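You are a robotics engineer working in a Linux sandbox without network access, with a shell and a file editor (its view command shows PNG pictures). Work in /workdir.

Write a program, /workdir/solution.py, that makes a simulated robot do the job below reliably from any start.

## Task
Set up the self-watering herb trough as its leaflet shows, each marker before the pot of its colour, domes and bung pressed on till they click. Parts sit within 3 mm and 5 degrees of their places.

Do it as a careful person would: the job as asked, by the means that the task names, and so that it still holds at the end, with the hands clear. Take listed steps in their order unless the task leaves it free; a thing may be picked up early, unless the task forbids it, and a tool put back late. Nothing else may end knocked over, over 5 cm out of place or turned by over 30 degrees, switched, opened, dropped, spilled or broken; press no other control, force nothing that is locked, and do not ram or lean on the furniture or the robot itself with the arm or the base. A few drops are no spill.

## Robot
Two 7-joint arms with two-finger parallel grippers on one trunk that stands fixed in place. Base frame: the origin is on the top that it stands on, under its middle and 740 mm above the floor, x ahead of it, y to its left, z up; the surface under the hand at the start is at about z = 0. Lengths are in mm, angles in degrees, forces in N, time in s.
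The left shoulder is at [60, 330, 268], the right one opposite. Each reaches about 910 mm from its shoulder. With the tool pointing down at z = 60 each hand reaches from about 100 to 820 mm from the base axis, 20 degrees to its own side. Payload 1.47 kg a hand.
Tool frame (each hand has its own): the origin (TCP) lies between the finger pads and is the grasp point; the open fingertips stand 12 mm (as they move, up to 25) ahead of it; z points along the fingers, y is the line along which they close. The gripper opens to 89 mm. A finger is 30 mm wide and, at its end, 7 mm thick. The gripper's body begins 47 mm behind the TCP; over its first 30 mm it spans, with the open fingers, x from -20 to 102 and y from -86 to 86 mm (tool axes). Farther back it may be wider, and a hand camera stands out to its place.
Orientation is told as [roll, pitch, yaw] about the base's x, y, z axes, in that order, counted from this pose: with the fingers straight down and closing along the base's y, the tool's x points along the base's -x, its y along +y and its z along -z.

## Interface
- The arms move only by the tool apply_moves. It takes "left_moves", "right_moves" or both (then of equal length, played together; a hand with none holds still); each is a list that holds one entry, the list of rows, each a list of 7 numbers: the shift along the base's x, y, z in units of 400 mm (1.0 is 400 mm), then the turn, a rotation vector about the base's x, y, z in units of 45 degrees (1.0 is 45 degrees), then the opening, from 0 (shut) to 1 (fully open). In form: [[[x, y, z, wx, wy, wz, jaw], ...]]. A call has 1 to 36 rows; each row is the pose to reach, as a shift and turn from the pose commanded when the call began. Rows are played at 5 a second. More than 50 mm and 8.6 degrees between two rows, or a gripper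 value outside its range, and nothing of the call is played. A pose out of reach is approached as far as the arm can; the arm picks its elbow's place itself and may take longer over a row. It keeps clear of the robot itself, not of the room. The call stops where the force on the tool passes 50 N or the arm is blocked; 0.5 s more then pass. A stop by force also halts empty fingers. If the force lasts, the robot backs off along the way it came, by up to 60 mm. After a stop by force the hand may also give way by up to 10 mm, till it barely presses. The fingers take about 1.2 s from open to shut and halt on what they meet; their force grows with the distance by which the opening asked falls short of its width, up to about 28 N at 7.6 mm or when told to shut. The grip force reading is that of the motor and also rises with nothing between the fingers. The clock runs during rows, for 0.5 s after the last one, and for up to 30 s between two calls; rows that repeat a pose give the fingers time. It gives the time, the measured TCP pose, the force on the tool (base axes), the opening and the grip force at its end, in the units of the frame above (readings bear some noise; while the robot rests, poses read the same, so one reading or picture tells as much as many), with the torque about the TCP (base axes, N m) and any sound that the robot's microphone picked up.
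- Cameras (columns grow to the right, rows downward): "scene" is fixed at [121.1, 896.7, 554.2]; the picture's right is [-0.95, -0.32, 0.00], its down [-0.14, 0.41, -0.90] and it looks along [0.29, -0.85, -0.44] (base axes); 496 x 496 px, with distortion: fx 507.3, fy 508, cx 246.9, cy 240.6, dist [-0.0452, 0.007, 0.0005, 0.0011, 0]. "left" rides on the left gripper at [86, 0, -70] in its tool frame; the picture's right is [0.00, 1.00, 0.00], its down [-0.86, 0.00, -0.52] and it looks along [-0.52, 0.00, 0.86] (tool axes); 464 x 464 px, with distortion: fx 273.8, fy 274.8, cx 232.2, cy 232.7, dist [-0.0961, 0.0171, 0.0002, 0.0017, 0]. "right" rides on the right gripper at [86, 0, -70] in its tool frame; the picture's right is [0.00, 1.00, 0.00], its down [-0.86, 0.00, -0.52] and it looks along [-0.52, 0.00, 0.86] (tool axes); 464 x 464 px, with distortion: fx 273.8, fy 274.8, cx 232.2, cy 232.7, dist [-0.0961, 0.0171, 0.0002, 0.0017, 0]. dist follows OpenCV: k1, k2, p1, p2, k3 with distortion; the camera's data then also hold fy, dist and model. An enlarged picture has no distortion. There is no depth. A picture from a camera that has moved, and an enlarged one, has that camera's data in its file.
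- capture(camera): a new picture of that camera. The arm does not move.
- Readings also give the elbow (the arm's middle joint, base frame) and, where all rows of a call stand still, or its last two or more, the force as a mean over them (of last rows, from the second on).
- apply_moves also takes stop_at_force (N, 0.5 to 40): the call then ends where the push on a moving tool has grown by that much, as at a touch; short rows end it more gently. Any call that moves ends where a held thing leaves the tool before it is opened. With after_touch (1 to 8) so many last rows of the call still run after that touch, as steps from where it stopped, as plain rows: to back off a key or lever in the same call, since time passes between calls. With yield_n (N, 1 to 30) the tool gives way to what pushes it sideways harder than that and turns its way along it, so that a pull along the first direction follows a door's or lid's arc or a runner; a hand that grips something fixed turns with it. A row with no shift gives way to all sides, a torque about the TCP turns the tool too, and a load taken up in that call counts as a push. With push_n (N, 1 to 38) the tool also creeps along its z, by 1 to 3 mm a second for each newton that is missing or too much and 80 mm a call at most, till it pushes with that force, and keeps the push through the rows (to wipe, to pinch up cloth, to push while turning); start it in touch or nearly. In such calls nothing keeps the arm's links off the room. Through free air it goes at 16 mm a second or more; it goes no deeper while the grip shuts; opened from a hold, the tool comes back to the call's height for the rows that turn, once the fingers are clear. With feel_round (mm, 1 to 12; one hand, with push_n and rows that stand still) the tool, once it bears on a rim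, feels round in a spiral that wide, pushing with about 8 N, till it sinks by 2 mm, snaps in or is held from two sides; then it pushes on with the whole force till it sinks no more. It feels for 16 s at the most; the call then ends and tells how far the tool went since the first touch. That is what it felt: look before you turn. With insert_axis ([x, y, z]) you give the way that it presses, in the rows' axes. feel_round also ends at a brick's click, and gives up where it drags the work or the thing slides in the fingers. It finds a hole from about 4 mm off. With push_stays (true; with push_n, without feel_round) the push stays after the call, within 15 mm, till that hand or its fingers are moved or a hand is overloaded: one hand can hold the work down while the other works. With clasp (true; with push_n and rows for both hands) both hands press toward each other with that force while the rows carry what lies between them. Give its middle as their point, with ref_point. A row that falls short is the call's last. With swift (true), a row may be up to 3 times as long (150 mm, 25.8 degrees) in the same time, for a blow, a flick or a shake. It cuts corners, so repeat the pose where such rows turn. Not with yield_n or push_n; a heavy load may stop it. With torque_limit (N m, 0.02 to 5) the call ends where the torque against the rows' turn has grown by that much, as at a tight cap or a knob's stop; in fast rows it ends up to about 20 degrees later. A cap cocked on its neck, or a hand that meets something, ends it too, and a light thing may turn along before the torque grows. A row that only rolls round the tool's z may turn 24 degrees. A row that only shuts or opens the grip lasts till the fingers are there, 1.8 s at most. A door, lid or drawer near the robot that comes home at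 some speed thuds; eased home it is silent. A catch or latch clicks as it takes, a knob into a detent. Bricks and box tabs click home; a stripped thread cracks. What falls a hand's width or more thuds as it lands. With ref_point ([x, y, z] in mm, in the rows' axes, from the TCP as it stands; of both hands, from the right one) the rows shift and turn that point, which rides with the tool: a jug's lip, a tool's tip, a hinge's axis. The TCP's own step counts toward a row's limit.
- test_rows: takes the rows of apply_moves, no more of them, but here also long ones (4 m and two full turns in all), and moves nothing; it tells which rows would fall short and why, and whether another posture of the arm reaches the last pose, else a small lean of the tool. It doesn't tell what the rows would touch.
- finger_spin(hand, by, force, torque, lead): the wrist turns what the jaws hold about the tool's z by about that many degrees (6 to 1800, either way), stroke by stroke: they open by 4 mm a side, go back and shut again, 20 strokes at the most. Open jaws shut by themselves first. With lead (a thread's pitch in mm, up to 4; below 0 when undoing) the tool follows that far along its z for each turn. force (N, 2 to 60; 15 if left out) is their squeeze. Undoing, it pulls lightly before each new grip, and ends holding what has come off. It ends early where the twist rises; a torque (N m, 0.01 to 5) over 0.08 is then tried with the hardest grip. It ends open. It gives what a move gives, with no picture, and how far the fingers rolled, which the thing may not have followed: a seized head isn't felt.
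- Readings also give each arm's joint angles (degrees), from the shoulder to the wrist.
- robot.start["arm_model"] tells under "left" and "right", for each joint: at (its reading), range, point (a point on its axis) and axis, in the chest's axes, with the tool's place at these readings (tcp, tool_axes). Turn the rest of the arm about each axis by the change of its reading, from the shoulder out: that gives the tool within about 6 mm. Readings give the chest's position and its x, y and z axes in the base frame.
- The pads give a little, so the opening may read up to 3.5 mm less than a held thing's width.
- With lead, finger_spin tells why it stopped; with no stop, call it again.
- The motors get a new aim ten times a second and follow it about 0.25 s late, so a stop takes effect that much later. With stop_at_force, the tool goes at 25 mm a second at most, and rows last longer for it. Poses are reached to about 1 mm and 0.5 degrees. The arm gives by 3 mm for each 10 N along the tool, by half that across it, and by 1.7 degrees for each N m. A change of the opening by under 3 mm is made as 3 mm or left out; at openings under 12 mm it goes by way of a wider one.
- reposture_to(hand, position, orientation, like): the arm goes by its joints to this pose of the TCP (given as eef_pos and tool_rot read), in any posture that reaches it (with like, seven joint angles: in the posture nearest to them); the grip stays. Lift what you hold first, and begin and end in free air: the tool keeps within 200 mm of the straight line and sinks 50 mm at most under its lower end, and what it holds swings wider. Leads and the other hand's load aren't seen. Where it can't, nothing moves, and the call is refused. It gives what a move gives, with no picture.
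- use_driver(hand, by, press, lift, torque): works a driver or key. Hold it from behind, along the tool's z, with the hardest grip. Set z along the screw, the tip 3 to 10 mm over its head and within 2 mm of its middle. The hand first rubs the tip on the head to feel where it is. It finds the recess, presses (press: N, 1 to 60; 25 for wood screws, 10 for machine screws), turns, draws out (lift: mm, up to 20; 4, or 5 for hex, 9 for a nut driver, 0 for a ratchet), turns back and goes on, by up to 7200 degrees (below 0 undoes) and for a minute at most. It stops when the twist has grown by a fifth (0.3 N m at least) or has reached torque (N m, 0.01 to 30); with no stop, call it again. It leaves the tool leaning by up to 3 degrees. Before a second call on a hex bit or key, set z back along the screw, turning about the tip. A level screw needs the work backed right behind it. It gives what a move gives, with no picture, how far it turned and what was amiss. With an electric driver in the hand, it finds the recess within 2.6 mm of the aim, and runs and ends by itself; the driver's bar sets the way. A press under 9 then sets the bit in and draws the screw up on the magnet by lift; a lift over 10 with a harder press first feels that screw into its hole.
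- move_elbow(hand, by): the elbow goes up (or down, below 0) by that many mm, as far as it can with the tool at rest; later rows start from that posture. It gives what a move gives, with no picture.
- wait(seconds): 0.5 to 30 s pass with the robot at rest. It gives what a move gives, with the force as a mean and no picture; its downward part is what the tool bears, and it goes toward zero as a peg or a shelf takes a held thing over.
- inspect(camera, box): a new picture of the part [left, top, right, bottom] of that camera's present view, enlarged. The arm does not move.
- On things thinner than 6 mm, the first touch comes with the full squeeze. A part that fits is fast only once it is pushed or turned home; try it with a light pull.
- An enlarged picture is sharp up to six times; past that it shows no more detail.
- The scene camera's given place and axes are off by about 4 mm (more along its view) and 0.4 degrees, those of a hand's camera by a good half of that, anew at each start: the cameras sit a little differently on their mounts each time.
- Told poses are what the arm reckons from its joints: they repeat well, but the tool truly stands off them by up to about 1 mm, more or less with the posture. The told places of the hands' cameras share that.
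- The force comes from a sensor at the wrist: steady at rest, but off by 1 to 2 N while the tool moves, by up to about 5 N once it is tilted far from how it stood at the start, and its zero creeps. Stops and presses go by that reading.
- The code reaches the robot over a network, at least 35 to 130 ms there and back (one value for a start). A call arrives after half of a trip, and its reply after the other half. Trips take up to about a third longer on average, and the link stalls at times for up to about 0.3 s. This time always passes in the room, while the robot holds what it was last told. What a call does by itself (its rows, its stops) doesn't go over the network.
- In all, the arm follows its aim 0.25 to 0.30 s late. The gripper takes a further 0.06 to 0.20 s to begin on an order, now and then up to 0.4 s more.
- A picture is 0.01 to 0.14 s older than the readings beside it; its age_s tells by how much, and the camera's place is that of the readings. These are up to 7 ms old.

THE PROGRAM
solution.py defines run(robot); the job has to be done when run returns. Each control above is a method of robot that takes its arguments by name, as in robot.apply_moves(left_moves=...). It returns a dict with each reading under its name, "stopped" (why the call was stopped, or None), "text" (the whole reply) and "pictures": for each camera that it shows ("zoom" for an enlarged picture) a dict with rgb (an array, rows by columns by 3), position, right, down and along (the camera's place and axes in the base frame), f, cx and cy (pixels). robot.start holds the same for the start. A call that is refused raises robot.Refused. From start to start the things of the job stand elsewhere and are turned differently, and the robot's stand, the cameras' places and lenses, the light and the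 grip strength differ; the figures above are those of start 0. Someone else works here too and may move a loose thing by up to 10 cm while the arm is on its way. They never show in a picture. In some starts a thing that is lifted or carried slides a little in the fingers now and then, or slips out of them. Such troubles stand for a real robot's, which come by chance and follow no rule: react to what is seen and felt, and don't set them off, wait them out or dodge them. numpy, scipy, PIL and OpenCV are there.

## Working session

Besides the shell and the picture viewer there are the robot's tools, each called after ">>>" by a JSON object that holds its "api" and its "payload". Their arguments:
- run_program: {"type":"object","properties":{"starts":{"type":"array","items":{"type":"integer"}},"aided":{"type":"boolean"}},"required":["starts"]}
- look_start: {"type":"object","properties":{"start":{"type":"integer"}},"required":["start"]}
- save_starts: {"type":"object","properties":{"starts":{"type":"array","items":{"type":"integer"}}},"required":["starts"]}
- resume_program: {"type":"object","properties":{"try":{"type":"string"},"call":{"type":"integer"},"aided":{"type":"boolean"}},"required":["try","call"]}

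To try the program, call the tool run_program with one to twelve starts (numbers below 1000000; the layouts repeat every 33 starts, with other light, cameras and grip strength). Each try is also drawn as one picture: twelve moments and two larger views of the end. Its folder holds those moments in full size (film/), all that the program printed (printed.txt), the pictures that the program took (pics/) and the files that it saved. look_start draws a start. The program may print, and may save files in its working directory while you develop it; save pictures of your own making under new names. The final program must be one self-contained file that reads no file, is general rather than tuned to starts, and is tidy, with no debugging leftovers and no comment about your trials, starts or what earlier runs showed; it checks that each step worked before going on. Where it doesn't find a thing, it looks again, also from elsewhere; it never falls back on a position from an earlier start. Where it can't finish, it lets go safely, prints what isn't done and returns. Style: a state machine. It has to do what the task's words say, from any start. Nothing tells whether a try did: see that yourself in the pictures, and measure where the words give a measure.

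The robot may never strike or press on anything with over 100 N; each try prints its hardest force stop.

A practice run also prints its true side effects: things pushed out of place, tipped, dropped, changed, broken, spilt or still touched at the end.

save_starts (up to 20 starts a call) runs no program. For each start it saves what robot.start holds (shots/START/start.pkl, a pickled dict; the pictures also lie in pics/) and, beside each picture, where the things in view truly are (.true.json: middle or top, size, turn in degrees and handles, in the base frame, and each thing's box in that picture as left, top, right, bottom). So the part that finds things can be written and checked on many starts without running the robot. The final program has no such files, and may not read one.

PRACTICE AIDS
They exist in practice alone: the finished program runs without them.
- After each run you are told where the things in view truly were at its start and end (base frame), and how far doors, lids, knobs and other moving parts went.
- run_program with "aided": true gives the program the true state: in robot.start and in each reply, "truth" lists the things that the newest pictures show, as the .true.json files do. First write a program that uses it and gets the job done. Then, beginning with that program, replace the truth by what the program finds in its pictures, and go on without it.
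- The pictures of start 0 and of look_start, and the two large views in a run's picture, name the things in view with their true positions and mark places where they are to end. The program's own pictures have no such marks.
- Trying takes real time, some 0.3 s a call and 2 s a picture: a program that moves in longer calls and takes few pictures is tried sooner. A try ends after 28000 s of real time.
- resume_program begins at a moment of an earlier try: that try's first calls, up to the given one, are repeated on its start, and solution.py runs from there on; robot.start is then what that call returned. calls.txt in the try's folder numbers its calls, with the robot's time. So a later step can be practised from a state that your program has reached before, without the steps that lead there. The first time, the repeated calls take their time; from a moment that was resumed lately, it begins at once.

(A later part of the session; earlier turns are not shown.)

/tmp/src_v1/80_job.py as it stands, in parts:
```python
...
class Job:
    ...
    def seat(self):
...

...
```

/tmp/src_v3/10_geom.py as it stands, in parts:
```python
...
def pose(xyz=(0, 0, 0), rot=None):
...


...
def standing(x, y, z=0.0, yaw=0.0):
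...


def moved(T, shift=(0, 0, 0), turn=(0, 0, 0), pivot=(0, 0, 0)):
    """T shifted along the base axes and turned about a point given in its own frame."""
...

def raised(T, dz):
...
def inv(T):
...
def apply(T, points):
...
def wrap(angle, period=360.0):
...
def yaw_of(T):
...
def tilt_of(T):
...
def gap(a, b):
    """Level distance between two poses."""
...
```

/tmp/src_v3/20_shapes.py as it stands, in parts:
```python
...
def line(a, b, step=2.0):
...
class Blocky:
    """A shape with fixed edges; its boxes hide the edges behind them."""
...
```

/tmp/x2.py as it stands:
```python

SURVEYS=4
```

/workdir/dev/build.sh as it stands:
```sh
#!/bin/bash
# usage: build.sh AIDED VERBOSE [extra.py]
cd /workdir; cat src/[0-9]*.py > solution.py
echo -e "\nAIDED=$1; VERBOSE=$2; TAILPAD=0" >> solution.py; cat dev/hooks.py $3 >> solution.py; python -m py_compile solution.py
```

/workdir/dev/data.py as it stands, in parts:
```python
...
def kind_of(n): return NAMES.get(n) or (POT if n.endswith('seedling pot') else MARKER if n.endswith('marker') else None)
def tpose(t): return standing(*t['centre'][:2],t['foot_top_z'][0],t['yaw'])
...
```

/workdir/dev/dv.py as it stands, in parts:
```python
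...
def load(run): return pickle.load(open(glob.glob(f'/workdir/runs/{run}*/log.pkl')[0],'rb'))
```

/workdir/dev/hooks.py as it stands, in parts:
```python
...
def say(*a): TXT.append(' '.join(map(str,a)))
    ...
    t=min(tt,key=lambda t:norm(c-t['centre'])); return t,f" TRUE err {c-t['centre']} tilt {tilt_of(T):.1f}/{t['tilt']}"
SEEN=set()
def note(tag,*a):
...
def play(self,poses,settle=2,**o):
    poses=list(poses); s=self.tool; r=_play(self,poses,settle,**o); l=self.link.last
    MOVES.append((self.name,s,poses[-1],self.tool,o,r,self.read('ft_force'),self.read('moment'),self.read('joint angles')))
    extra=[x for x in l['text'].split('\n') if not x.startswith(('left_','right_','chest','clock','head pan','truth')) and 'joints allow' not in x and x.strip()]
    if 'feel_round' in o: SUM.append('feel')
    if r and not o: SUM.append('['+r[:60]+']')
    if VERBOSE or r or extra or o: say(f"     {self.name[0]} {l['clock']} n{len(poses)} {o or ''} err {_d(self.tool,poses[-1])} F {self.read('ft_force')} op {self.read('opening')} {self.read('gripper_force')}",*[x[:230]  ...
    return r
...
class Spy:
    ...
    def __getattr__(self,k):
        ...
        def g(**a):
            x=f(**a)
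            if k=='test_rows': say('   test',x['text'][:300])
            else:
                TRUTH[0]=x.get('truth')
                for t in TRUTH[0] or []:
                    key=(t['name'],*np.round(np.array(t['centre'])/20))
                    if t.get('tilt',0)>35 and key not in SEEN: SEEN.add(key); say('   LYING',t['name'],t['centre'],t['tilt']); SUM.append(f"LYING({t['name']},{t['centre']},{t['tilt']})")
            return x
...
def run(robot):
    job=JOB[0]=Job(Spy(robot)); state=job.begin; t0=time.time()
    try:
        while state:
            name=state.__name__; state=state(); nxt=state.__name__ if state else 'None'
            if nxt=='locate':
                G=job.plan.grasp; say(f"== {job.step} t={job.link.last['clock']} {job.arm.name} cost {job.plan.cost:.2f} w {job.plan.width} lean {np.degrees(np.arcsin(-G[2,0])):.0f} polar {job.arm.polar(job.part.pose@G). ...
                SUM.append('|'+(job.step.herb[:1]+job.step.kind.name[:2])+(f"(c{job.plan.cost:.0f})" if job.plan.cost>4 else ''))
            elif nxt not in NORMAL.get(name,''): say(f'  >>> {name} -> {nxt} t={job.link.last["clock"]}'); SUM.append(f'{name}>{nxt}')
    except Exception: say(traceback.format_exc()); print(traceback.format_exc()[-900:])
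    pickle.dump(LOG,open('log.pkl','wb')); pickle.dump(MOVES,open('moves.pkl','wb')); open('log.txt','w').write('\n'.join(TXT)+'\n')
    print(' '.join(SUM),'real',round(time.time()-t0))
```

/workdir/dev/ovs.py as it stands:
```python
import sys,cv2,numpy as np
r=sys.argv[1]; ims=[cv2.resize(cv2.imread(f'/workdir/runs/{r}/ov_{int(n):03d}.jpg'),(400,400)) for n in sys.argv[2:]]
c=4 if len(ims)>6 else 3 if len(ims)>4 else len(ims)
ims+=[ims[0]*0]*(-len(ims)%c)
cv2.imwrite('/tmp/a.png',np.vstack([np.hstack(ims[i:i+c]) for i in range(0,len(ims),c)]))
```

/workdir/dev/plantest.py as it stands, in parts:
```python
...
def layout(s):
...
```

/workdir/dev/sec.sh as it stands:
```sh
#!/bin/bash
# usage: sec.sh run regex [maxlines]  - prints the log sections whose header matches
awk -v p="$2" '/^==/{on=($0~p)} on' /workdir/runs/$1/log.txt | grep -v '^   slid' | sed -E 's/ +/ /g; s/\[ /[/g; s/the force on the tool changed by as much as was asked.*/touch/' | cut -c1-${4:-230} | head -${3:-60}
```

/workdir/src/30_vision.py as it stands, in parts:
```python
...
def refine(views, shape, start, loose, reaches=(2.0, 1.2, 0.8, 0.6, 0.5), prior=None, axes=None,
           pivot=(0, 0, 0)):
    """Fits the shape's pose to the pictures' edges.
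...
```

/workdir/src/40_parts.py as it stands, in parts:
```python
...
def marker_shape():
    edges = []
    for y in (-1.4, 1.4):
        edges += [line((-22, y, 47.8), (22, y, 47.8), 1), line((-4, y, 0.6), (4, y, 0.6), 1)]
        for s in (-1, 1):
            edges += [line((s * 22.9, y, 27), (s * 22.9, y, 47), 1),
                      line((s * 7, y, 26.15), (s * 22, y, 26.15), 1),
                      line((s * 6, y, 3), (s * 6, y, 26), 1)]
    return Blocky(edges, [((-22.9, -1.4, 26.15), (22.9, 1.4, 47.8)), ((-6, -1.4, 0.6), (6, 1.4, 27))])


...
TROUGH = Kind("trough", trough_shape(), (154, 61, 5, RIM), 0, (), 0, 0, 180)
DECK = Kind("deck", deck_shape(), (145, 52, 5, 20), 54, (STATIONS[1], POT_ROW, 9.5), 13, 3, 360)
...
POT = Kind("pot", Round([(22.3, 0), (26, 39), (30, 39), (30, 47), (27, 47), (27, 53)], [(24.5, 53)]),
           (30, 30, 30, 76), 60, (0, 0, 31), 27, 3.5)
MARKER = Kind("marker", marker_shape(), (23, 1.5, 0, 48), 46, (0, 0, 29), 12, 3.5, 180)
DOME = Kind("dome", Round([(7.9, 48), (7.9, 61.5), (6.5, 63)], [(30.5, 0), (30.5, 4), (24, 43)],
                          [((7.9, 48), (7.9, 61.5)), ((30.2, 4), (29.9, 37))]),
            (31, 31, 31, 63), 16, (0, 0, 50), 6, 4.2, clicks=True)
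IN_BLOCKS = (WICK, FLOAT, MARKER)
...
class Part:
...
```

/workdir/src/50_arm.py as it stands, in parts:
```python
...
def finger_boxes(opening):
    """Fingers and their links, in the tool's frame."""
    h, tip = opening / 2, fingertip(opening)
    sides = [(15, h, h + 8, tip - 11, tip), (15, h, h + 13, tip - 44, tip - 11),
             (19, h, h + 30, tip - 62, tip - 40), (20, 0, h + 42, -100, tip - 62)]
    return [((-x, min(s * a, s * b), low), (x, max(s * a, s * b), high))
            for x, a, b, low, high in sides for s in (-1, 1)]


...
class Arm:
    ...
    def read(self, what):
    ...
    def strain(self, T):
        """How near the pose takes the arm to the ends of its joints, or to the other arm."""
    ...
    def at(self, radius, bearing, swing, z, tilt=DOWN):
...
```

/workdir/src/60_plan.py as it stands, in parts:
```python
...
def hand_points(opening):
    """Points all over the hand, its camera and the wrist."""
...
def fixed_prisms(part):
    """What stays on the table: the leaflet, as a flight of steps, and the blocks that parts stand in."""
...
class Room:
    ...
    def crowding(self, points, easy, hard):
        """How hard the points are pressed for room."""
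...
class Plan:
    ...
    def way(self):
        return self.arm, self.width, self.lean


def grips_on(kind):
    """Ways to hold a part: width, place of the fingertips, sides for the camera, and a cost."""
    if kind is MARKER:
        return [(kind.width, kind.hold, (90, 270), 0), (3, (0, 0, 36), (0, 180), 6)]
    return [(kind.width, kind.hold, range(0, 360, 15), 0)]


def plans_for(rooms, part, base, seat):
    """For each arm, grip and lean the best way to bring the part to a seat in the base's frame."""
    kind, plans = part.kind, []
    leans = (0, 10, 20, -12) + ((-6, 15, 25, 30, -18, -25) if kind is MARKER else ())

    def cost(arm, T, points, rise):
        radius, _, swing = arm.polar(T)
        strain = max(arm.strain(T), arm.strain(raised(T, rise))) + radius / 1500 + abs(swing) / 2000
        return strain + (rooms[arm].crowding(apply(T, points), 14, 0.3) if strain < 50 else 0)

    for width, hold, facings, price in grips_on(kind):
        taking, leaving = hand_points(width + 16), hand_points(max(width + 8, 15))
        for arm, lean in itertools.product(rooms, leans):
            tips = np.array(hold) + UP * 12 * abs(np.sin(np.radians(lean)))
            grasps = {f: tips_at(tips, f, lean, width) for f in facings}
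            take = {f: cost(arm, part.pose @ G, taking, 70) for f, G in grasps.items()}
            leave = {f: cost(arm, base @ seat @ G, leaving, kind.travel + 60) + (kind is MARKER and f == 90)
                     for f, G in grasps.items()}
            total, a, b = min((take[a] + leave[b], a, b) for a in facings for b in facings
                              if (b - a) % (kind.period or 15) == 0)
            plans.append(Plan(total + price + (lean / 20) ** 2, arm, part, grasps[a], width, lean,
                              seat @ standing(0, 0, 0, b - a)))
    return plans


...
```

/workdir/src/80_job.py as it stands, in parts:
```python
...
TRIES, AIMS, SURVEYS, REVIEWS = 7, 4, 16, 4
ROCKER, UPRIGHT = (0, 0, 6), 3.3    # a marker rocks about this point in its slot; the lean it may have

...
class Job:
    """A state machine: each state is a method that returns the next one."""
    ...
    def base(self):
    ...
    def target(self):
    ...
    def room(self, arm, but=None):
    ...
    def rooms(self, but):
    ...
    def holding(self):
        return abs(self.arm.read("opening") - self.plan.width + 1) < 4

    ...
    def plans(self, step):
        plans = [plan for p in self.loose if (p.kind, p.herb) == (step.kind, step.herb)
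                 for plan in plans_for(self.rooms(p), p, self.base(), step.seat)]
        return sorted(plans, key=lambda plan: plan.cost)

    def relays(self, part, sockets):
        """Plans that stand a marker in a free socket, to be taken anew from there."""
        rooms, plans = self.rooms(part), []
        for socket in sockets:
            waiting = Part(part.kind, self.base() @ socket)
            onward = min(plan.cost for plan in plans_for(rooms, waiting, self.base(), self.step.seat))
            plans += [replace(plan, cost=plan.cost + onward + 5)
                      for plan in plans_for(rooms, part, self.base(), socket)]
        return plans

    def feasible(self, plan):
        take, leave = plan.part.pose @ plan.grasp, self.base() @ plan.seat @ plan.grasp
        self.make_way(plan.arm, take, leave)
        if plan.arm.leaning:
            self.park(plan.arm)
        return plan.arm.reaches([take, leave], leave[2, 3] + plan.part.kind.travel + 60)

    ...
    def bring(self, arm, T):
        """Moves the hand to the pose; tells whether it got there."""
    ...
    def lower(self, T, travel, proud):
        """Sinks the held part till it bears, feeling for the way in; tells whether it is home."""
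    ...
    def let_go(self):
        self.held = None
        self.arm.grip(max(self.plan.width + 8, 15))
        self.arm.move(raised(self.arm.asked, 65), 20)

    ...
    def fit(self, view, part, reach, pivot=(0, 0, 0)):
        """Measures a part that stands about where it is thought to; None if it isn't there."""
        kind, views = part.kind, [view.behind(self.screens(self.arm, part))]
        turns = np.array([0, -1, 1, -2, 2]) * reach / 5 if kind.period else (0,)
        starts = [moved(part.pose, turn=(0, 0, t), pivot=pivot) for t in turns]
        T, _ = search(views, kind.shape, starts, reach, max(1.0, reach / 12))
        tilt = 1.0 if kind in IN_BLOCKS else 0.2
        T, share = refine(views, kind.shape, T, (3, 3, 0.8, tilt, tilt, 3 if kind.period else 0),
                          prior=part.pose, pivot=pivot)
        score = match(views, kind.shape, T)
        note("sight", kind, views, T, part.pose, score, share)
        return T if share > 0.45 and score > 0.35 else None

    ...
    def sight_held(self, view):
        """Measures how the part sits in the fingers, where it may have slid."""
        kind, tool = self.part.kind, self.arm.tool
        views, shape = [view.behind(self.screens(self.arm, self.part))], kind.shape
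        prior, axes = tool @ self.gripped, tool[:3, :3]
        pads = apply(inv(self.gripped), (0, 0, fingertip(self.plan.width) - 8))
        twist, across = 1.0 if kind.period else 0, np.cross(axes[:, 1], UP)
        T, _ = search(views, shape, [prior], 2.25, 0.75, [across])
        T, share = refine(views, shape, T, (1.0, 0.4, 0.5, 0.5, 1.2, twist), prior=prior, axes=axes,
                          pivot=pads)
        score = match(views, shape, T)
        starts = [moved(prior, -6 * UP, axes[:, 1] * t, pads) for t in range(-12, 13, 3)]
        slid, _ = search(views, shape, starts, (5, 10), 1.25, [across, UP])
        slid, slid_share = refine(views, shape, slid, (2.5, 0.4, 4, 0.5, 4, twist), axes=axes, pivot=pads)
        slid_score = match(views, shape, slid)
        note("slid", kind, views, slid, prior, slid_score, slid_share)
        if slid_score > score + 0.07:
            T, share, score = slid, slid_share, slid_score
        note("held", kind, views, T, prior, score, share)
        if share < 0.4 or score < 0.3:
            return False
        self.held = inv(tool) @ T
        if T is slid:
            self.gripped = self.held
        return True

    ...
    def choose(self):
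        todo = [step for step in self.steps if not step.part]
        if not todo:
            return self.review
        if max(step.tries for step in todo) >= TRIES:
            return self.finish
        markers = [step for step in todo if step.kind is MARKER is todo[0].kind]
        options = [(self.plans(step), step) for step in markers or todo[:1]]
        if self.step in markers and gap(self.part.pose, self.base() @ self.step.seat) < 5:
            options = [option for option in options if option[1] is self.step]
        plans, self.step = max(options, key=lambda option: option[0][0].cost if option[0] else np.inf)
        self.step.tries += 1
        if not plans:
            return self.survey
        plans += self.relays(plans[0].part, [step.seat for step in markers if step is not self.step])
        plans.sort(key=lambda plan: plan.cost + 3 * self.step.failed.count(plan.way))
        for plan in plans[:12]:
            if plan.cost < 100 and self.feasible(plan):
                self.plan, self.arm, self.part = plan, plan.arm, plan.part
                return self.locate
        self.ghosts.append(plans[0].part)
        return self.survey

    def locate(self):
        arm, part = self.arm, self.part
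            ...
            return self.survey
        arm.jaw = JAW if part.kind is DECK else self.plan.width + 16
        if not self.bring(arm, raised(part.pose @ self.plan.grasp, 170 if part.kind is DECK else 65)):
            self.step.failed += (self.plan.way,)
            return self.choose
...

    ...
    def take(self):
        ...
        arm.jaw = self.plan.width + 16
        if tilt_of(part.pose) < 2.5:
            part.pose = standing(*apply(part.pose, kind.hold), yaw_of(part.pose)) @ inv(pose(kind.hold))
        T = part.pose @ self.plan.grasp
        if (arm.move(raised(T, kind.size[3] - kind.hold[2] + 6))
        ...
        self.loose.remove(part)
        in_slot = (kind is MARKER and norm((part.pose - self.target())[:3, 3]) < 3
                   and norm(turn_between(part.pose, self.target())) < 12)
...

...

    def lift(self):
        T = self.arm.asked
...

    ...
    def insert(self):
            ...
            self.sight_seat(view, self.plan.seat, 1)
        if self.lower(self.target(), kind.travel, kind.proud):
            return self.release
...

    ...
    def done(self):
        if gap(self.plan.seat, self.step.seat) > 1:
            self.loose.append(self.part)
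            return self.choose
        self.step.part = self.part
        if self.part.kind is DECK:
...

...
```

```bash
cd /workdir; dev/sec.sh 022_start116 "basil marker" 14 215; echo; dev/sec.sh 022_start114 "thyme marker" 14 215; echo;  dev/sec.sh 022_start120 "bung" 14 215; grep -h "^== .*marker" runs/022_*/log.txt | awk '{print $5,$7,$9,$11,$13,$14,$15,$16,$17,$18,$19,$20}' | sed 's/ q.*//' | tr -s ' ' | paste - - | column -t | head -32
```

```text
== basil marker t=373.6 right cost 0.83 w 46 lean 10 polar [195. -12. 9.] [538. 65. 112.] q [-41. -14. -4. 103. -1. 91. 1.]
 sight marker #67 at [247.3 -371.2 4. ] d [0.5 -0.3 -1. ] [-0. -1. -0.7] sc 0.94 sh 0.98 TRUE err [-1.1 -0.2 -1.1] tilt 1.0/1
 there marker 0.92
 r 381.4 n1 {'stop_at_force': 8} err [-0.4 -0.2 0.3] [-0. -0. 0.2] F [0.2 0.2 0.4] op 62.4 0.1
 held marker #68 at [248.1 -371.3 73.8] d [1.3 -0. 0.1] [-0. -1.9 0.1] sc 0.95 sh 1.00 TRUE err [-0.7 -0.2 -1.2] tilt 1.9/1
 sight deck #69 at [330.3 51.3 38.1] d [3.4 -0.6 -1.9] [0.1 -0.4 -0.1] sc 0.89 sh 0.96 TRUE err [2.2 -0.7 -1.9] tilt 0.4/0
 held marker #70 at [293.9 155.6 132.7] d [-1.1 0. 0. ] [0.1 1.7 0.2] sc 0.90 sh 1.00 TRUE err [1. -0.4 -1.3] tilt 0.2/1
 held marker #71 at [296.1 155.3 65.8] d [-1.3 0. 0.2] [0.1 1.7 0.2] sc 0.85 sh 0.97 TRUE err [-0. 0.3 -1.2] tilt 0.4/1
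 sight deck #72 at [333.3 51.2 38.6] d [2.8 -0.1 -1.4] [-0.1 0. -0.1] sc 0.59 sh 0.74 TRUE err [5.3 -0.8 -1.4] tilt 0.1/0
 r 401.5 n11 {'stop_at_force': 11} err [0.1 0.8 17.6] [0. -0.1 -0.1] F [0.2 0.2 0.4] op 45.9 27.4 stopped in row 8 (right hand): touch
 in [0.2 0.8 12.6]
 r 406.8 n1 {'push_n': 10, 'feel_round': 3, 'insert_axis': [0, 0, -1]} err [3. -1.9 -12.1] [-0.3 -0.3 0.1] F [0.6 0.1 0.8] op 45.9 27.3 the right tool went since the first touch: [2.9, -1.9, -12.1] stopped in row 3 
 in [3.4 -1.4 0.5]
 sight deck #73 at [332.3 50.7 40.6] d [-1. -0.4 0.6] [-0.2 -0.4 -0.2] sc 0.36 sh 0.52 TRUE err [4.2 -1.3 0.6] tilt 0.4/0

== thyme marker t=476.0 right cost 0.78 w 46 lean 10 polar [224. 47. -50.] [436. 68. 117.] q [-47. -14. 2. 103. 0. 91. -0.]
 sight marker #83 at [208.7 -166.2 4.5] d [0.1 -0.4 -0.5] [0.1 -0.2 0.3] sc 0.94 sh 0.99 TRUE err [-0.3 0.8 -0.5] tilt 0.2/0
 there marker 0.93
 r 484.8 n1 {'stop_at_force': 8} err [-0.2 -0. 0.4] [-0. -0.1 -0. ] F [0.3 -0.1 -0.3] op 62.1 0.1
 held marker #84 at [209.5 -166.6 73.7] d [0.5 -0.1 -0.2] [-0.2 -1.2 0.1] sc 0.95 sh 1.00 TRUE err [-0.1 0.4 -1.3] tilt 1.3/0
 sight deck #85 at [264.6 133.2 37.4] d [4.4 -0.6 -2.6] [0.1 -0.6 -0.2] sc 0.89 sh 0.83 TRUE err [1.5 0.2 -2.6] tilt 0.6/0
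 held marker #86 at [226. 75.6 136. ] d [-0.6 -0.1 -0. ] [-0.2 0.9 0. ] sc 0.91 sh 0.99 TRUE err [0.1 0.4 -0. ] tilt 0.5/1
 held marker #87 at [229.3 76.1 65. ] d [-0.7 -0. 0.1] [-0. 0.9 0.2] sc 0.90 sh 1.00 TRUE err [-0. -0. 0.] tilt 0.8/1
 sight deck #88 at [268. 132.6 39.6] d [3. -0.6 -0.4] [0. 0.3 -1.4] sc 0.49 sh 0.79 TRUE err [5.1 -0.4 -0.4] tilt 0.3/0
 r 504.4 n11 {'stop_at_force': 11} err [0.4 0.5 17. ] [0.1 -0.1 -0.1] F [0. -0.3 0.8] op 46.1 23.0 stopped in row 8 (right hand): touch
 in [0.5 0.6 12. ]
 r 509.7 n1 {'push_n': 10, 'feel_round': 3, 'insert_axis': [0, 0, -1]} err [2.4 -1.4 -11.9] [-0.2 -0.5 0.2] F [0.5 -0.2 0.2] op 46.1 22.5 the right tool went since the first touch: [2.4, -2.0, -12.1] stopped in row 
 in [3.4 -0.9 0.1]
 sight deck #89 at [267.3 132.5 40. ] d [-0.6 -0.2 0. ] [0.2 0.1 -0.4] sc 0.22 sh 0.42 TRUE err [5.3 -0.6 0. ] tilt 0.2/0

== bung t=243.4 right cost 2.97 w 32 lean 20 polar [140. 70. 5.] [245. 36. -35.] q [6. -38. 24. 159. 18. 58. -16.]
 sight bung #40 at [104.7 -207.2 -0.5] d [-0.4 -0.7 -0.5] [-0. 0.1 -0. ] sc 0.87 sh 0.88 TRUE err [-0.3 -0.2 -0.5] tilt 0.1/0
 there bung 0.84
 r 251.4 n1 {'stop_at_force': 8} err [0.1 -0.2 0.1] [-0.2 -0.1 0.1] F [0.3 -1. 0.3] op 48.0 0.0
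 held bung #41 at [104.5 -207.9 69.3] d [-0.1 -0.4 -0.5] [0. 0.4 -0.1] sc 0.64 sh 0.67 TRUE err [-0.4 -0.9 -0.7] tilt 0.4/0
 sight deck #42 at [269.7 -71.2 39.4] d [0.1 -0.3 -0.6] [0. 0.1 0. ] sc 0.79 sh 0.87 TRUE err [-0.3 0.8 -0.6] tilt 0.1/0
 held bung #43 at [249.6 -187.2 101.7] d [-0.4 -0. -0.4] [0. 0. -0.] sc 0.58 sh 0.62 TRUE err [-1.4 -0.1 -1.3] tilt 0.3/0
 held bung #44 at [249.8 -187.2 55.2] d [-0.5 0. -0.4] [0.1 0.2 -0. ] sc 0.62 sh 0.84 TRUE err [-1.2 0.8 -0.8] tilt 0.3/0
 r 263.9 n9 {'stop_at_force': 11} err [0.3 0.4 10.7] [-0.2 0.1 0.1] F [0. -0.3 1.1] op 31.6 27.5 stopped in row 7 (right hand): touch
 in [0.2 0.2 5.7]
 r 272.7 n1 {'push_n': 10, 'feel_round': 3, 'insert_axis': [0, 0, -1]} err [2.2 -1.1 -4.6] [0.5 1.4 1.5] F [0.3 -0.5 2.8] op 31.6 27.8 the right tool went since the first touch: [2.2, -1.3, -4.8] stopped in row 3 (r
 in [1.5 -0.8 1.3]
 sight deck #45 at [270.7 -71.9 39.1] d [1.1 -0.7 -0.9] [0.1 0.2 0.7] sc 0.55 sh 0.71 TRUE err [-1.2 1.1 -0.9] tilt 0.3/0
 sight bung #46 at [251.4 -188.3 39.8] d [-0.9 0. 0.9] [0. -0.1 0. ] sc 0.76 sh 0.89 TRUE err [-1.6 0.7 -1.2] tilt 0.2/0bash: column: command not found
```

```bash
cd /workdir; cat dev/plantest.py dev/ov.py
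```

```text
import sys,time; sys.path.insert(0,'/workdir/dev')
from data import *
def layout(s):
    tr={}
    for d in glob.glob('runs/*_start*'):
        if int(d.split('start')[1])%33==s and int(d[5:8])>=14 and os.path.exists(d+'/log.pkl'):
            try: t=survey_data(d)[1]
            except Exception: continue
            if len(t)>len(tr) and len([x for x in t if kind_of(x['name'])])<=16: tr=t
    return tr or shot_truth(s)
for s in map(int,sys.argv[1:]):
    class R: start=pickle.load(open(f'shots/{s}/start.pkl','rb'))
    J=Job(R); t0=time.time()
    for t in layout(s):
        T=tpose(t); n=t['name']; kind=kind_of(n)
        if 'herb trough leaflet' in n: J.fixtures+=fixed_prisms(Part(LEAFLET,T)); continue
        if kind is None: continue
        p=Part(kind,T,n.split()[0] if kind in(POT,MARKER) else ''); J.fixtures+=fixed_prisms(p)
        if kind is TROUGH: p.pose=standing(*T[:3,3],wrap(t['yaw']+90,180)-90); J.trough=p
        else: J.loose.append(p)
    out=[]; n=len(J.loose); J.feasible=lambda p:True
    while True:
        r=J.choose().__name__; st=J.step
        if r=='survey': st.part=Part(st.kind,J.base()@st.seat); continue
        if r=='finish': break
        pl=J.plan; p=pl.part; G=pl.grasp; a=pl.arm.polar(p.pose@G); b=pl.arm.polar(J.target()@G)
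        if pl.cost>4: out.append(f"{st} {pl.arm.name[0]} c{pl.cost:.1f} w{pl.width} l{np.degrees(np.arcsin(-G[2,0])):.0f} {a[0]:.0f}/{a[2]:.0f}>{b[0]:.0f}/{b[2]:.0f}"+(' RELAY' if gap(pl.seat,st.seat)>1 else ''))
        p.pose=J.target(); J.loose.remove(p); J.done()
    print(s,n,round(time.time()-t0),' | '.join(out),flush=True)
import pickle, json, numpy as np, cv2
def truth(s):
    T={}
    for c in ['scene','left','right']:
        for t in json.load(open(f'shots/{s}/pics/000_{c}.true.json'))['things']:
            T[(t['name'],tuple(t.get('centre',t.get('top',[0]))))]=t
    return list(T.values())
if __name__=='__main__':
  for s in range(40):
    d=pickle.load(open(f'shots/{s}/start.pkl','rb'))
    p=d['pictures']['scene']
    print(s,'cam',p['position'],p['f'],p['rgb'].shape,'L',d['left_eef_pos'],'R',d['right_eef_pos'],d['chest position'],d['pictures']['left']['f'])
    print('    ',' | '.join(f"{t['name'].replace('seedling ','').replace('stoneware ','')[:9]} {t['centre'][0]:.0f},{t['centre'][1]:.0f}"+(f" y{t['yaw']:.0f}" if any(k in t['name'] for k in ['trough','mint marker','float']) else '') for t in sorted(truth(s),key=lambda t:t['name'])))
```

```bash
cd /workdir; cat > /tmp/p2.py <<'E'
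import sys,time; sys.path.insert(0,'/workdir/dev')
from data import *
import os
exec(open('dev/plantest.py').read().split('for s in map')[0].split('from data import *')[1])
def one(s):
    class R: start=pickle.load(open(f'shots/{s}/start.pkl','rb'))
    J=Job(R)
    for t in layout(s):
        T=tpose(t); n=t['name']; kind=kind_of(n)
        if kind is None: continue
        p=Part(kind,T,n.split()[0] if kind in(POT,MARKER) else ''); J.fixtures+=fixed_prisms(p)
        if kind is TROUGH: p.pose=standing(*T[:3,3],wrap(t['yaw']+90,180)-90); J.trough=p
        elif kind in (MARKER,DOME): J.loose.append(p)
    if J.trough is None: return f'{s} no trough'
    for st in J.steps[:9]: st.part=Part(st.kind,(J.base()@st.seat))
    out=[]
    for st in J.steps[9:12]:
        P=J.plans(st)
        if not P: out.append('-'); continue
        f=min(p.cost-6 for p in P if p.width==3)
        def side(p): return yaw_of(p.seat@p.grasp)
        e=min(P,key=lambda p:p.cost+1e4*(p.width==3))
        w=Part(MARKER,J.base()@st.seat); g=min(p.cost-6 for p in plans_for(J.rooms(w),w,J.base(),st.seat) if p.width==3)
        out.append(f"f{min(f,999):.1f} e{min(e.cost,999):.1f}{'B' if side(e)>0 else ''} s{min(g,999):.1f}")
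    return f"{s:2d} "+' | '.join(out)
from multiprocessing import Pool
for r in Pool(4).map(one,range(33)): print(r)
E
nproc; python /tmp/p2.py
```

```text
2
 0 f3.5 e1.4 s4.4 | f2.7 e1.0 s4.5 | f3.6 e1.4 s4.5
 1 f3.0 e1.8 s4.2 | f3.0 e0.5 s4.3 | f2.7 e0.7 s4.4
 2 f2.8 e0.5 s4.4 | f2.7 e0.7 s4.4 | f2.6 e0.4 s4.2
 3 f2.8 e0.6 s4.4 | f2.8 e0.6 s4.4 | f2.7 e0.5 s4.5
 4 f2.7 e0.5 s4.3 | f2.6 e0.8 s4.3 | f2.6 e1.7B s4.2
 5 f2.7 e1.5 s4.4 | f2.8 e2.3B s4.4 | f3.8 e1.2 s4.3
 6 f2.7 e0.4 s4.3 | f2.8 e0.9 s4.3 | f2.6 e1.5 s4.3
 7 f3.4 e1.2 s4.2 | f2.8 e1.9B s4.3 | f3.4 e1.7 s4.4
 8 - | f2.8 e0.6 s4.4 | f2.8 e0.7 s4.5
 9 f3.3 e1.4 s4.3 | f2.8 e0.6 s4.4 | f2.7 e0.7 s4.4
10 f2.7 e0.6 s4.5 | f3.2 e1.2 s4.4 | f2.6 e1.2 s4.4
11 f3.1 e1.0 s4.3 | f2.8 e0.8 s4.4 | f2.8 e0.9 s4.5
12 f3.5 e1.9 s4.2 | f2.8 e0.6 s4.3 | f2.8 e0.7 s4.4
13 f2.7 e1.0 s4.4 | f2.8 e1.0 s4.5 | f3.8 e1.1 s4.4
14 f2.7 e0.7 s4.3 | f2.6 e1.7B s4.3 | f2.6 e1.6B s4.3
15 f3.8 e3.0B s4.2 | f2.8 e0.6 s4.3 | f2.7 e0.8 s4.4
16 f2.7 e0.9 s4.3 | f2.5 e4.0B s4.2 | f2.7 e1.7B s4.4
17 f2.9 e0.8 s4.4 | f2.8 e0.7 s4.4 | f2.7 e0.7 s4.5
18 f4.9 e6.6B s4.8 | - | f3.3 e1.0 s4.3
19 f2.7 e0.6 s4.4 | f2.7 e0.7 s4.3 | f2.7 e1.5B s4.3
20 f3.0 e1.6 s4.2 | f3.0 e0.5 s4.3 | f2.7 e1.4B s4.4
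21 f2.7 e0.7 s4.4 | f2.7 e0.7 s4.4 | f2.7 e0.7 s4.3
22 f2.8 e0.9 s4.4 | f2.6 e1.2 s4.4 | f2.6 e1.4B s4.3
23 f2.8 e0.6 s4.4 | f2.7 e0.7 s4.3 | f2.7 e1.4B s4.3
24 f2.7 e0.6 s4.3 | f2.5 e5.7B s4.3 | f2.6 e1.8B s4.3
25 f2.8 e0.6 s4.4 | f2.8 e0.5 s4.5 | f2.6 e0.6 s4.4
26 f2.7 e0.7 s4.5 | f4.1 e1.2 s4.4 | f2.7 e1.5 s4.4
27 f2.7 e0.5 s4.4 | f2.6 e1.0 s4.3 | f2.6 e1.4 s4.3
28 f2.8 e0.8 s4.4 | f2.7 e0.7 s4.5 | f2.9 e0.7 s4.4
29 f2.8 e0.6 s4.4 | f2.7 e0.7 s4.4 | f2.7 e1.3 s4.3
30 f2.9 e1.3 s4.2 | f2.8 e0.6 s4.3 | f2.7 e0.8 s4.4
31 f2.8 e0.8 s4.3 | f2.8 e1.0 s4.4 | f3.2 e1.0 s4.4
32 f2.8 e0.7 s4.5 | f2.6 e0.8 s4.4 | f2.6 e1.3 s4.3
```

```bash
cd /workdir; cp -r src /tmp/src_v4; python - <<'E'
def sub(f,a,b,n=1):
    s=open(f).read(); assert s.count(a)>=1,(f,a); open(f,'w').write(s.replace(a,b) if n==0 else s.replace(a,b,n))
sub('src/60_plan.py',"""        return [(kind.width, kind.hold, (90, 270), 0), (3, (0, 0, 36), (0, 180), 6)]""",
"""        return [(kind.width, kind.hold, (0, 180), 0), (46, (0, 0, 29), (90, 270), 12)]""")
sub('src/60_plan.py',"hand_points(max(width + 8, 15))","hand_points(max(width + 8, 13))")
sub('src/60_plan.py',"""            leave = {f: cost(arm, base @ seat @ G, leaving, kind.travel + 60) + (kind is MARKER and f == 90)
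                     for f, G in grasps.items()}
""","""            leave = {f: cost(arm, base @ seat @ G, leaving, kind.travel + 60) for f, G in grasps.items()}
""")
sub('src/40_parts.py',"(23, 1.5, 0, 48), 46, (0, 0, 29), 12","(23, 1.5, 0, 48), 2.8, (0, 0, 34), 12")
sub('src/40_parts.py',"""    return Blocky(edges, [((-22.9,""","""    edges += [line((x, -1.1, z), (x, 1.1, z), 0.4) for x in (-22.7, 22.7) for z in (26.4, 47.5)]
    return Blocky(edges, [((-22.9,""")
sub('src/50_arm.py',"""             (19, h, h + 30, tip - 62, tip - 40), (20, 0, h + 42, -100, tip - 62)]""",
"""             (19, h, h + 22, tip - 50, tip - 38), (19, h, h + 32, tip - 62, tip - 49),
             (20, 0, h + 42, -100, tip - 62)]""")
J='src/80_job.py'
s=open(J).read()
a=s.index("    def relays(self"); b=s.index("    def feasible(self"); s=s[:a]+s[b:]
a=s.index("        markers = [step for step in todo"); b=s.index("        for plan in plans[:12]")
s=s[:a]+"""        self.step = todo[0]
        self.step.tries += 1
        plans = self.plans(self.step)
        if not plans:
            return self.survey
"""+s[b:]
a=s.index("        in_slot = (kind is MARKER"); b=s.index("    def lift(self)")
s=s[:a]+"        return self.lift\n\n"+s[b:]
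open(J,'w').write(s)
sub(J,"key=lambda plan: plan.cost)\n","key=lambda plan: plan.cost + 3 * step.failed.count(plan.way))\n")
sub(J,"""        if max(step.tries for step in todo) >= TRIES:""","""        if todo[0].tries >= TRIES:""")
sub(J,"""        return abs(self.arm.read("opening") - self.plan.width + 1) < 4""",
"""        width = self.plan.width
        return max(width - 5, width / 2) < self.arm.read("opening") < width + 3""")
sub(J,"max(self.plan.width + 8, 15)","max(self.plan.width + 8, 13)")
sub(J,"""        if gap(self.plan.seat, self.step.seat) > 1:
            self.loose.append(self.part)
            return self.choose
""","")
sub(J,"""        kind, tool = self.part.kind, self.arm.tool
        views, shape""","""        kind, tool = self.part.kind, self.arm.tool
        if self.plan.edge_on:
            return self.holding()
        views, shape""")
sub('src/60_plan.py',"""        return self.arm, self.width, self.lean
""","""        return self.arm, self.width, self.lean

    @property
    def edge_on(self):
        \"\"\"Whether the hand's camera sees no more than the edge of the part that it holds.\"\"\"
        return self.width < 5
""")
sub(J,"""        if not self.bring(arm, raised(part.pose @ self.plan.grasp, 170 if part.kind is DECK else 65)):
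""","""        T = raised(part.pose @ self.plan.grasp, 170 if part.kind is DECK else 65)
        if self.plan.edge_on:
            T = min((moved(T, T[:3, 1] * side) for side in (-60, 60)),
                    key=lambda T: arm.strain(T) + self.room(arm).crowding(apply(T, hand_points(20)), 20, 1))
        if not self.bring(arm, T):
""")
sub(J,"""        if tilt_of(part.pose) < 2.5:
            part.pose = standing(*apply(part.pose, kind.hold), yaw_of(part.pose)) @ inv(pose(kind.hold))
""","""        if tilt_of(part.pose) < (10 if self.plan.edge_on else 2.5):
            pivot = ROCKER if self.plan.edge_on else kind.hold
            part.pose = standing(*apply(part.pose, pivot), yaw_of(part.pose)) @ inv(pose(pivot))
""")
sub(J,"""        if self.lower(self.target(), kind.travel, kind.proud):""","""        if self.lower(self.target(), kind.travel, kind.travel - 3.5 if self.plan.edge_on else kind.proud):""")
sub(J,"""        tilt = 1.0 if kind in IN_BLOCKS else 0.2
        T, share = refine(views, kind.shape, T, (3, 3, 0.8, tilt, tilt, 3 if kind.period else 0),
                          prior=part.pose, pivot=pivot)
""","""        tilt = 1.0 if kind in IN_BLOCKS else 0.2
        T, share = refine(views, kind.shape, T, (3, 3, 0.8, 4 if kind is MARKER else tilt, tilt,
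                                                 3 if kind.period else 0),
                          prior=part.pose, axes=part.pose[:3, :3], pivot=pivot)
""")
sub(J,"ROCKER, UPRIGHT = (0, 0, 6), 3.3","ROCKER, UPRIGHT = (0, 0, 6), 2.8")
H='dev/hooks.py'
sub(H,"""    if r and not o: SUM.append""","""    if r and not o and not (r=='fell short' and len(MOVES)>1 and 'push_n' in MOVES[-2][4]): SUM.append""")
sub(H,"""                    key=(t['name']""","""                    if t['name'].endswith('marker') and 66<t['centre'][2]<73 and LEAN.get(t['name'])!=t['tilt']: LEAN[t['name']]=t['tilt']; say('   MARKER',t['name'],t['centre'],t['tilt'],x.get('clock'))
                    key=(t['name']""")
sub(H,"SEEN=set()","SEEN=set(); LEAN={}")
sub(H,"print(' '.join(SUM),","print(' '.join(SUM),'leans',list(LEAN.values()),")
E
dev/build.sh 1 0 /tmp/x2.py; grep -n "capture\|inspect" runs/022_start116/calls.txt | wc -l; grep "^==" runs/022_start116/log.txt | tail -1;  grep "^==" runs/022_start114/log.txt | grep -m1 marker; grep "^==" runs/022_start123/log.txt | grep -m1 marker; awk '$2>350 && $2<376' runs/022_start116/calls.txt | tr '\n' ';'
```

```text
166
== basil marker t=373.6 right cost 0.83 w 46 lean 10 polar [195. -12.   9.] [538.  65. 112.] q [-41. -14.  -4. 103.  -1.  91.   1.]
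== basil marker t=384.9 right cost 2.99 w 46 lean 15 polar [173.  29. -31.] [583.  74. -69.] q [-43. -13.  -2. 103.  -0.  91.   0.]
== mint marker t=422.5 right cost 6.46 w 46 lean 25 polar [141. -73. -86.] [232.  32. -32.] q [-44. -14.  -1. 103.  -0.  91.   0.]
219 350.8 s apply_moves;220 350.8 s inspect;221 355.1 s apply_moves;222 356.9 s apply_moves;223 358.7 s apply_moves;224 358.7 s inspect;225 369.1 s apply_moves;226 371.3 s apply_moves;227 373.6 s reposture_to;228 373.6 s test_rows;
```

```bash
cd /workdir; cat > dev/resume.py <<'E'

_init=Job.__init__
def init(self,robot):
    r=robot.r; st=dict(r.start); base=pickle.load(open('/workdir/shots/0/start.pkl','rb'))
    if 'arm_model' not in st:
        st['arm_model']=base['arm_model']; st['pictures']={n:r.capture(camera=n)['pictures'][n] for n in('left','right')}
        robot.start=st
    _init(self,robot)
    for s in self.steps[:DONE]: s.part=Part(s.kind,standing(0,0,-500),s.herb)
    if 'STOP' in globals(): self.steps=self.steps[:STOP]
Job.__init__=init
E
cat > dev/rs.sh <<'E'
#!/bin/bash
# usage: rs.sh DONE STOP [extra code]
cd /workdir; (echo "SURVEYS=5; DONE=$1; STOP=$2"; cat dev/resume.py; echo "$3") > /tmp/x3.py; dev/build.sh 1 0 /tmp/x3.py
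E
cat > dev/at.sh <<'E'
#!/bin/bash
# usage: at.sh run regex -> call number at which that step began
t=$(grep "^==" /workdir/runs/$1/log.txt | grep -m1 "$2" | sed -E 's/.* t=([0-9.]+).*/\1/'); awk -v t=$t '$2<=t+0.01{n=$1} END{print n}' /workdir/runs/$1/calls.txt
E
chmod +x dev/*.sh; dev/rs.sh 9 15; for r in 114 116 117 123; do dev/at.sh 022_start$r marker; done
```

```text
231
228
229
254
```

>>> {"api": "resume_program", "payload": {"try": "022_start116", "call": 228, "aided": true}}

```text
start 116: the program crashed; ended at 374 s after 0 calls; force stops 0; side effects: none; picture: runs/023_start116/film.png
truly, at the start (base frame, mm): stoneware trough middle [327.0, 52.0, 27.0], turned -94.0 degrees; trough deck middle [480.0, 25.0, 10.0], turned -90.0 degrees; basil seedling pot middle [69.0, 97.0, 38.0], turned 139.0 degrees; basil marker middle [248.0, -371.0, 29.0], turned -94.0 degrees; mint seedling pot middle [440.0, 322.0, 38.0], turned -26.0 degrees; mint marker middle [259.0, -212.0, 29.0], turned -94.0 degrees; wick stick middle [296.0, 331.0, 39.0], turned -92.0 degrees; thyme seedling pot middle [301.0, 554.0, 38.0], turned -32.0 degrees; thyme marker middle [253.0, -291.0, 29.0], turned -94.0 degrees; level float middle [294.0, 281.0, 48.0], turned -92.0 degrees; seedling dome middle [374.0, -366.0, 32.0], turned -15.0 degrees; seedling dome middle [344.0, -165.0, 32.0], turned -107.0 degrees; seedling dome middle [91.0, -218.0, 32.0], turned -143.0 degrees; filler bung middle [211.0, -45.0, 11.0], turned -36.0 degrees; wick block middle [296.0, 356.0, 11.0], turned -92.0 degrees; herb trough leaflet middle [647.0, 66.0, 133.0], turned -90.0 degrees
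truly, at the end (base frame, mm): stoneware trough middle [327.0, 52.0, 27.0], turned -94.0 degrees; trough deck middle [328.0, 52.0, 50.0], turned -94.0 degrees; basil seedling pot middle [349.0, 152.0, 86.0], turned 89.0 degrees; basil marker middle [248.0, -371.0, 29.0], turned -94.0 degrees; mint seedling pot middle [345.0, 73.0, 86.0], turned -90.0 degrees; mint marker middle [259.0, -212.0, 29.0], turned -94.0 degrees; thyme seedling pot middle [339.0, -4.0, 86.0], turned -141.0 degrees; thyme marker middle [253.0, -291.0, 29.0], turned -94.0 degrees; level float middle [347.0, -68.0, 51.0], turned -127.0 degrees; seedling dome middle [374.0, -366.0, 32.0], turned -15.0 degrees; seedling dome middle [344.0, -165.0, 32.0], turned -107.0 degrees; seedling dome middle [91.0, -218.0, 32.0], turned -143.0 degrees; filler bung middle [300.0, -63.0, 51.0], turned -56.0 degrees
Traceback (most recent call last):
  File "solution.py", line 1642, in run
    job=JOB[0]=Job(Spy(robot)); state=job.begin; t0=time.time()
               ~~~^^^^^^^^^^^^
  File "solution.py", line 1661, in init
    _init(self,robot)
    ~~~~~^^^^^^^^^^^^
  File "solution.py", line 1045, in __init__
    self.arms = [Arm(self.link, "left"), Arm(self.link, "right")]
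                 ~~~^^^^^^^^^^^^^^^^^^^
  File "solution.py", line 522, in __init__
    self.lens = View(start["pictures"][name], MOUNT)
                     ~~~~~~~~~~~~~~~~~^^^^^^
KeyError: 'left'
```

```bash
cd /workdir; python - <<'E'
s=open('dev/resume.py').read()
s=s.replace("""    if 'arm_model' not in st:
        st['arm_model']=base['arm_model']; st['pictures']={n:r.capture(camera=n)['pictures'][n] for n in('left','right')}
        robot.start=st
""","""    st={**base,**st,**r.wait(seconds=0.5)}; st['pictures']={n:r.capture(camera=n)['pictures'][n] for n in('left','right')}
    robot.start=st
""")
open('dev/resume.py','w').write(s)
E
dev/rs.sh 9 15
```

```text
(no output)
```

>>> {"api": "resume_program", "payload": {"try": "022_start116", "call": 228, "aided": true}}

```text
start 116: the program ran to its end; ended at 913 s after 313 calls; force stops 0; side effects: none; picture: runs/024_start116/film.png
truly, at the start (base frame, mm): stoneware trough middle [327.0, 52.0, 27.0], turned -94.0 degrees; trough deck middle [480.0, 25.0, 10.0], turned -90.0 degrees; basil seedling pot middle [69.0, 97.0, 38.0], turned 139.0 degrees; basil marker middle [248.0, -371.0, 29.0], turned -94.0 degrees; mint seedling pot middle [440.0, 322.0, 38.0], turned -26.0 degrees; mint marker middle [259.0, -212.0, 29.0], turned -94.0 degrees; wick stick middle [296.0, 331.0, 39.0], turned -92.0 degrees; thyme seedling pot middle [301.0, 554.0, 38.0], turned -32.0 degrees; thyme marker middle [253.0, -291.0, 29.0], turned -94.0 degrees; level float middle [294.0, 281.0, 48.0], turned -92.0 degrees; seedling dome middle [374.0, -366.0, 32.0], turned -15.0 degrees; seedling dome middle [344.0, -165.0, 32.0], turned -107.0 degrees; seedling dome middle [91.0, -218.0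, 32.0], turned -143.0 degrees; filler bung middle [211.0, -45.0, 11.0], turned -36.0 degrees; wick block middle [296.0, 356.0, 11.0], turned -92.0 degrees; herb trough leaflet middle [647.0, 66.0, 133.0], turned -90.0 degrees
truly, at the end (base frame, mm): stoneware trough middle [327.0, 52.0, 27.0], turned -94.0 degrees; trough deck middle [328.0, 52.0, 50.0], turned -94.0 degrees; basil seedling pot middle [349.0, 152.0, 86.0], turned 89.0 degrees; basil marker middle [350.0, -424.0, 2.0], turned 146.0 degrees; mint seedling pot middle [345.0, 73.0, 86.0], turned -90.0 degrees; mint marker middle [260.0, -212.0, 29.0], turned -94.0 degrees; thyme seedling pot middle [339.0, -4.0, 86.0], turned -141.0 degrees; thyme marker middle [254.0, -291.0, 29.0], turned -94.0 degrees; level float middle [347.0, -68.0, 51.0], turned -127.0 degrees; seedling dome middle [377.0, -366.0, 32.0], turned -13.0 degrees; seedling dome middle [344.0, -165.0, 32.0], turned -107.0 degrees; seedling dome middle [91.0, -218.0, 32.0], turned -143.0 degrees; filler bung middle [300.0, -63.0, 51.0], turned -56.0 degrees
Not done: basil marker, mint marker, thyme marker, dome, dome, dome
|bma [stopped in row 7 (right hand): the held thing left the tool;] carry>check_grip check_grip>back_off back_off>survey LYING(basil marker,[350.0, -424.0, 2.0],90) incomplete incomplete choose>survey incomplete incomplete choose>survey incomplete incomplete choose>survey incomplete incomplete choose>survey incomplete incomplete survey>finish leans [] real 474
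```

```bash
cd /workdir; dev/sec.sh 024_start116 "basil marker" 10 260; python - <<'E'
import pickle,numpy as np
np.set_printoptions(precision=1,suppress=True,linewidth=200)
M=pickle.load(open('/workdir/runs/024_start116/moves.pkl','rb'))
for i,m in enumerate(M):
    if m[5] and 'held' in m[5]:
        for m in M[i-7:i+1]: print(m[0],m[1][:3,3],m[2][:3,3],m[3][:3,3],m[3][:3,2].round(2),m[6],m[7],m[8])
E
python dev/ovs.py 024_start116 0
```

```text
== basil marker t=431.0 right cost 2.53 w 2.8 lean 15 polar [193. -14. -79.] [544. 65. 22.] q [-27. -34. 1. 119. 1. 95. -1.]
 sight marker #0 at [248.1 -371.7 5.1] d [1.2 -0. 0.1] [-0.3 -1. 0.1] sc 0.81 sh 0.94 TRUE err [-0.3 -0.6 0.1] tilt 1.0/1
 there marker 0.89
 r 438.4 n1 {'stop_at_force': 8} err [0.2 -0.1 0.4] [-0.1 0. -0. ] F [0.1 0.3 0.1] op 18.8 0.1
 r 445.0 n45 err [-12.3 -521.6 45.7] [-0.2 0.6 -165.1] F [0. 0.1 0.2] op 0.0 22.7 heard: thud stopped in row 7 (right hand): the held thing left the tool; the commanded pose is now the measured one
 >>> carry -> check_grip t=455.2
 >>> check_grip -> back_off t=456.4
 >>> back_off -> survey t=459.6
 LYING basil marker [350.0, -424.0, 2.0] 90
 stock False trough(327,51,-94) leaflet(645,66,-90) dome(343,-166,0) dome(376,-366,-0) dome(90,-218,-0) mintmarker(258,-212,87) thymemarker(253,-292,87)
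left [343.1 613.1 399.9] [-100.5  674.4  400. ] [-100.3  673.9  400. ] [ 0. -0. -1.] [ 0.   0.  -0.4] [-0.  0.  0.] [-73.4 -21.4 -32.1 106.  -11.   92.4  10.7]
right [ 322.9 -451.8  399.9] [ 306.4 -382.2  131.4] [ 306.3 -382.5  131.9] [ 0.   0.2 -1. ] [0.1 0.2 0.1] [-0.  0.  0.] [-36.5 -34.5  14.1 163.2  25.6  58.7  53.7]
right [ 306.3 -382.5  131.9] [ 247.6 -378.2   86.5] [ 247.3 -378.1   86.4] [ 0.   0.2 -1. ] [0.2 0.3 0. ] [-0.  0.  0.] [-37.6 -43.1  12.6 176.1  26.9  55.9  47.8]
right [ 247.3 -378.1   86.4] [ 247.6 -378.2   66.5] [ 247.8 -378.3   66.9] [ 0.   0.3 -1. ] [0.1 0.3 0.1] [-0.1  0.   0. ] [-36.6 -37.6  13.  177.3  29.   49.4  46.2]
right [ 247.8 -378.3   66.9] [ 247.7 -378.2   66.6] [ 247.7 -378.3   66.8] [ 0.   0.3 -1. ] [0.2 0.3 0. ] [-0.1  0.   0. ] [-36.6 -37.6  13.  177.3  29.   49.4  46.2]
right [ 247.7 -378.3   66.8] [ 247.7 -378.2   91.6] [ 247.5 -378.2   91.6] [ 0.   0.2 -1. ] [-0.1  0.3 -0.2] [-0. -0.  0.] [-37.7 -44.2  12.3 175.7  26.2  57.4  48.3]
right [ 247.5 -378.2   91.6] [ 247.7 -378.2  136.6] [ 247.4 -378.1  136.8] [ 0.   0.3 -1. ] [ 0.1  0.3 -0.3] [-0.  0.  0.] [-39.1 -51.5  10.5 171.   22.6  69.2  50.9]
right [ 247.4 -378.1  136.8] [293.6 161.7 195.7] [ 281.3 -359.9  241.4] [-0.1  0.3 -1. ] [0.  0.1 0.2] [-0. -0.  0.] [-35.3 -46.6  10.7 151.1  19.5  85.6  46.8]
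```

View /tmp/a.png

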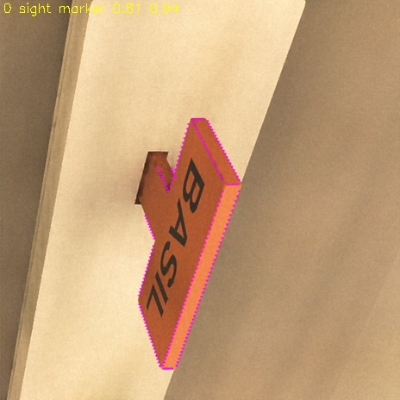

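```bash
cd /workdir; echo "
SURVEYS=3" > /tmp/x2.py; dev/build.sh 1 0 /tmp/x2.py
```

```text
(no output)
```

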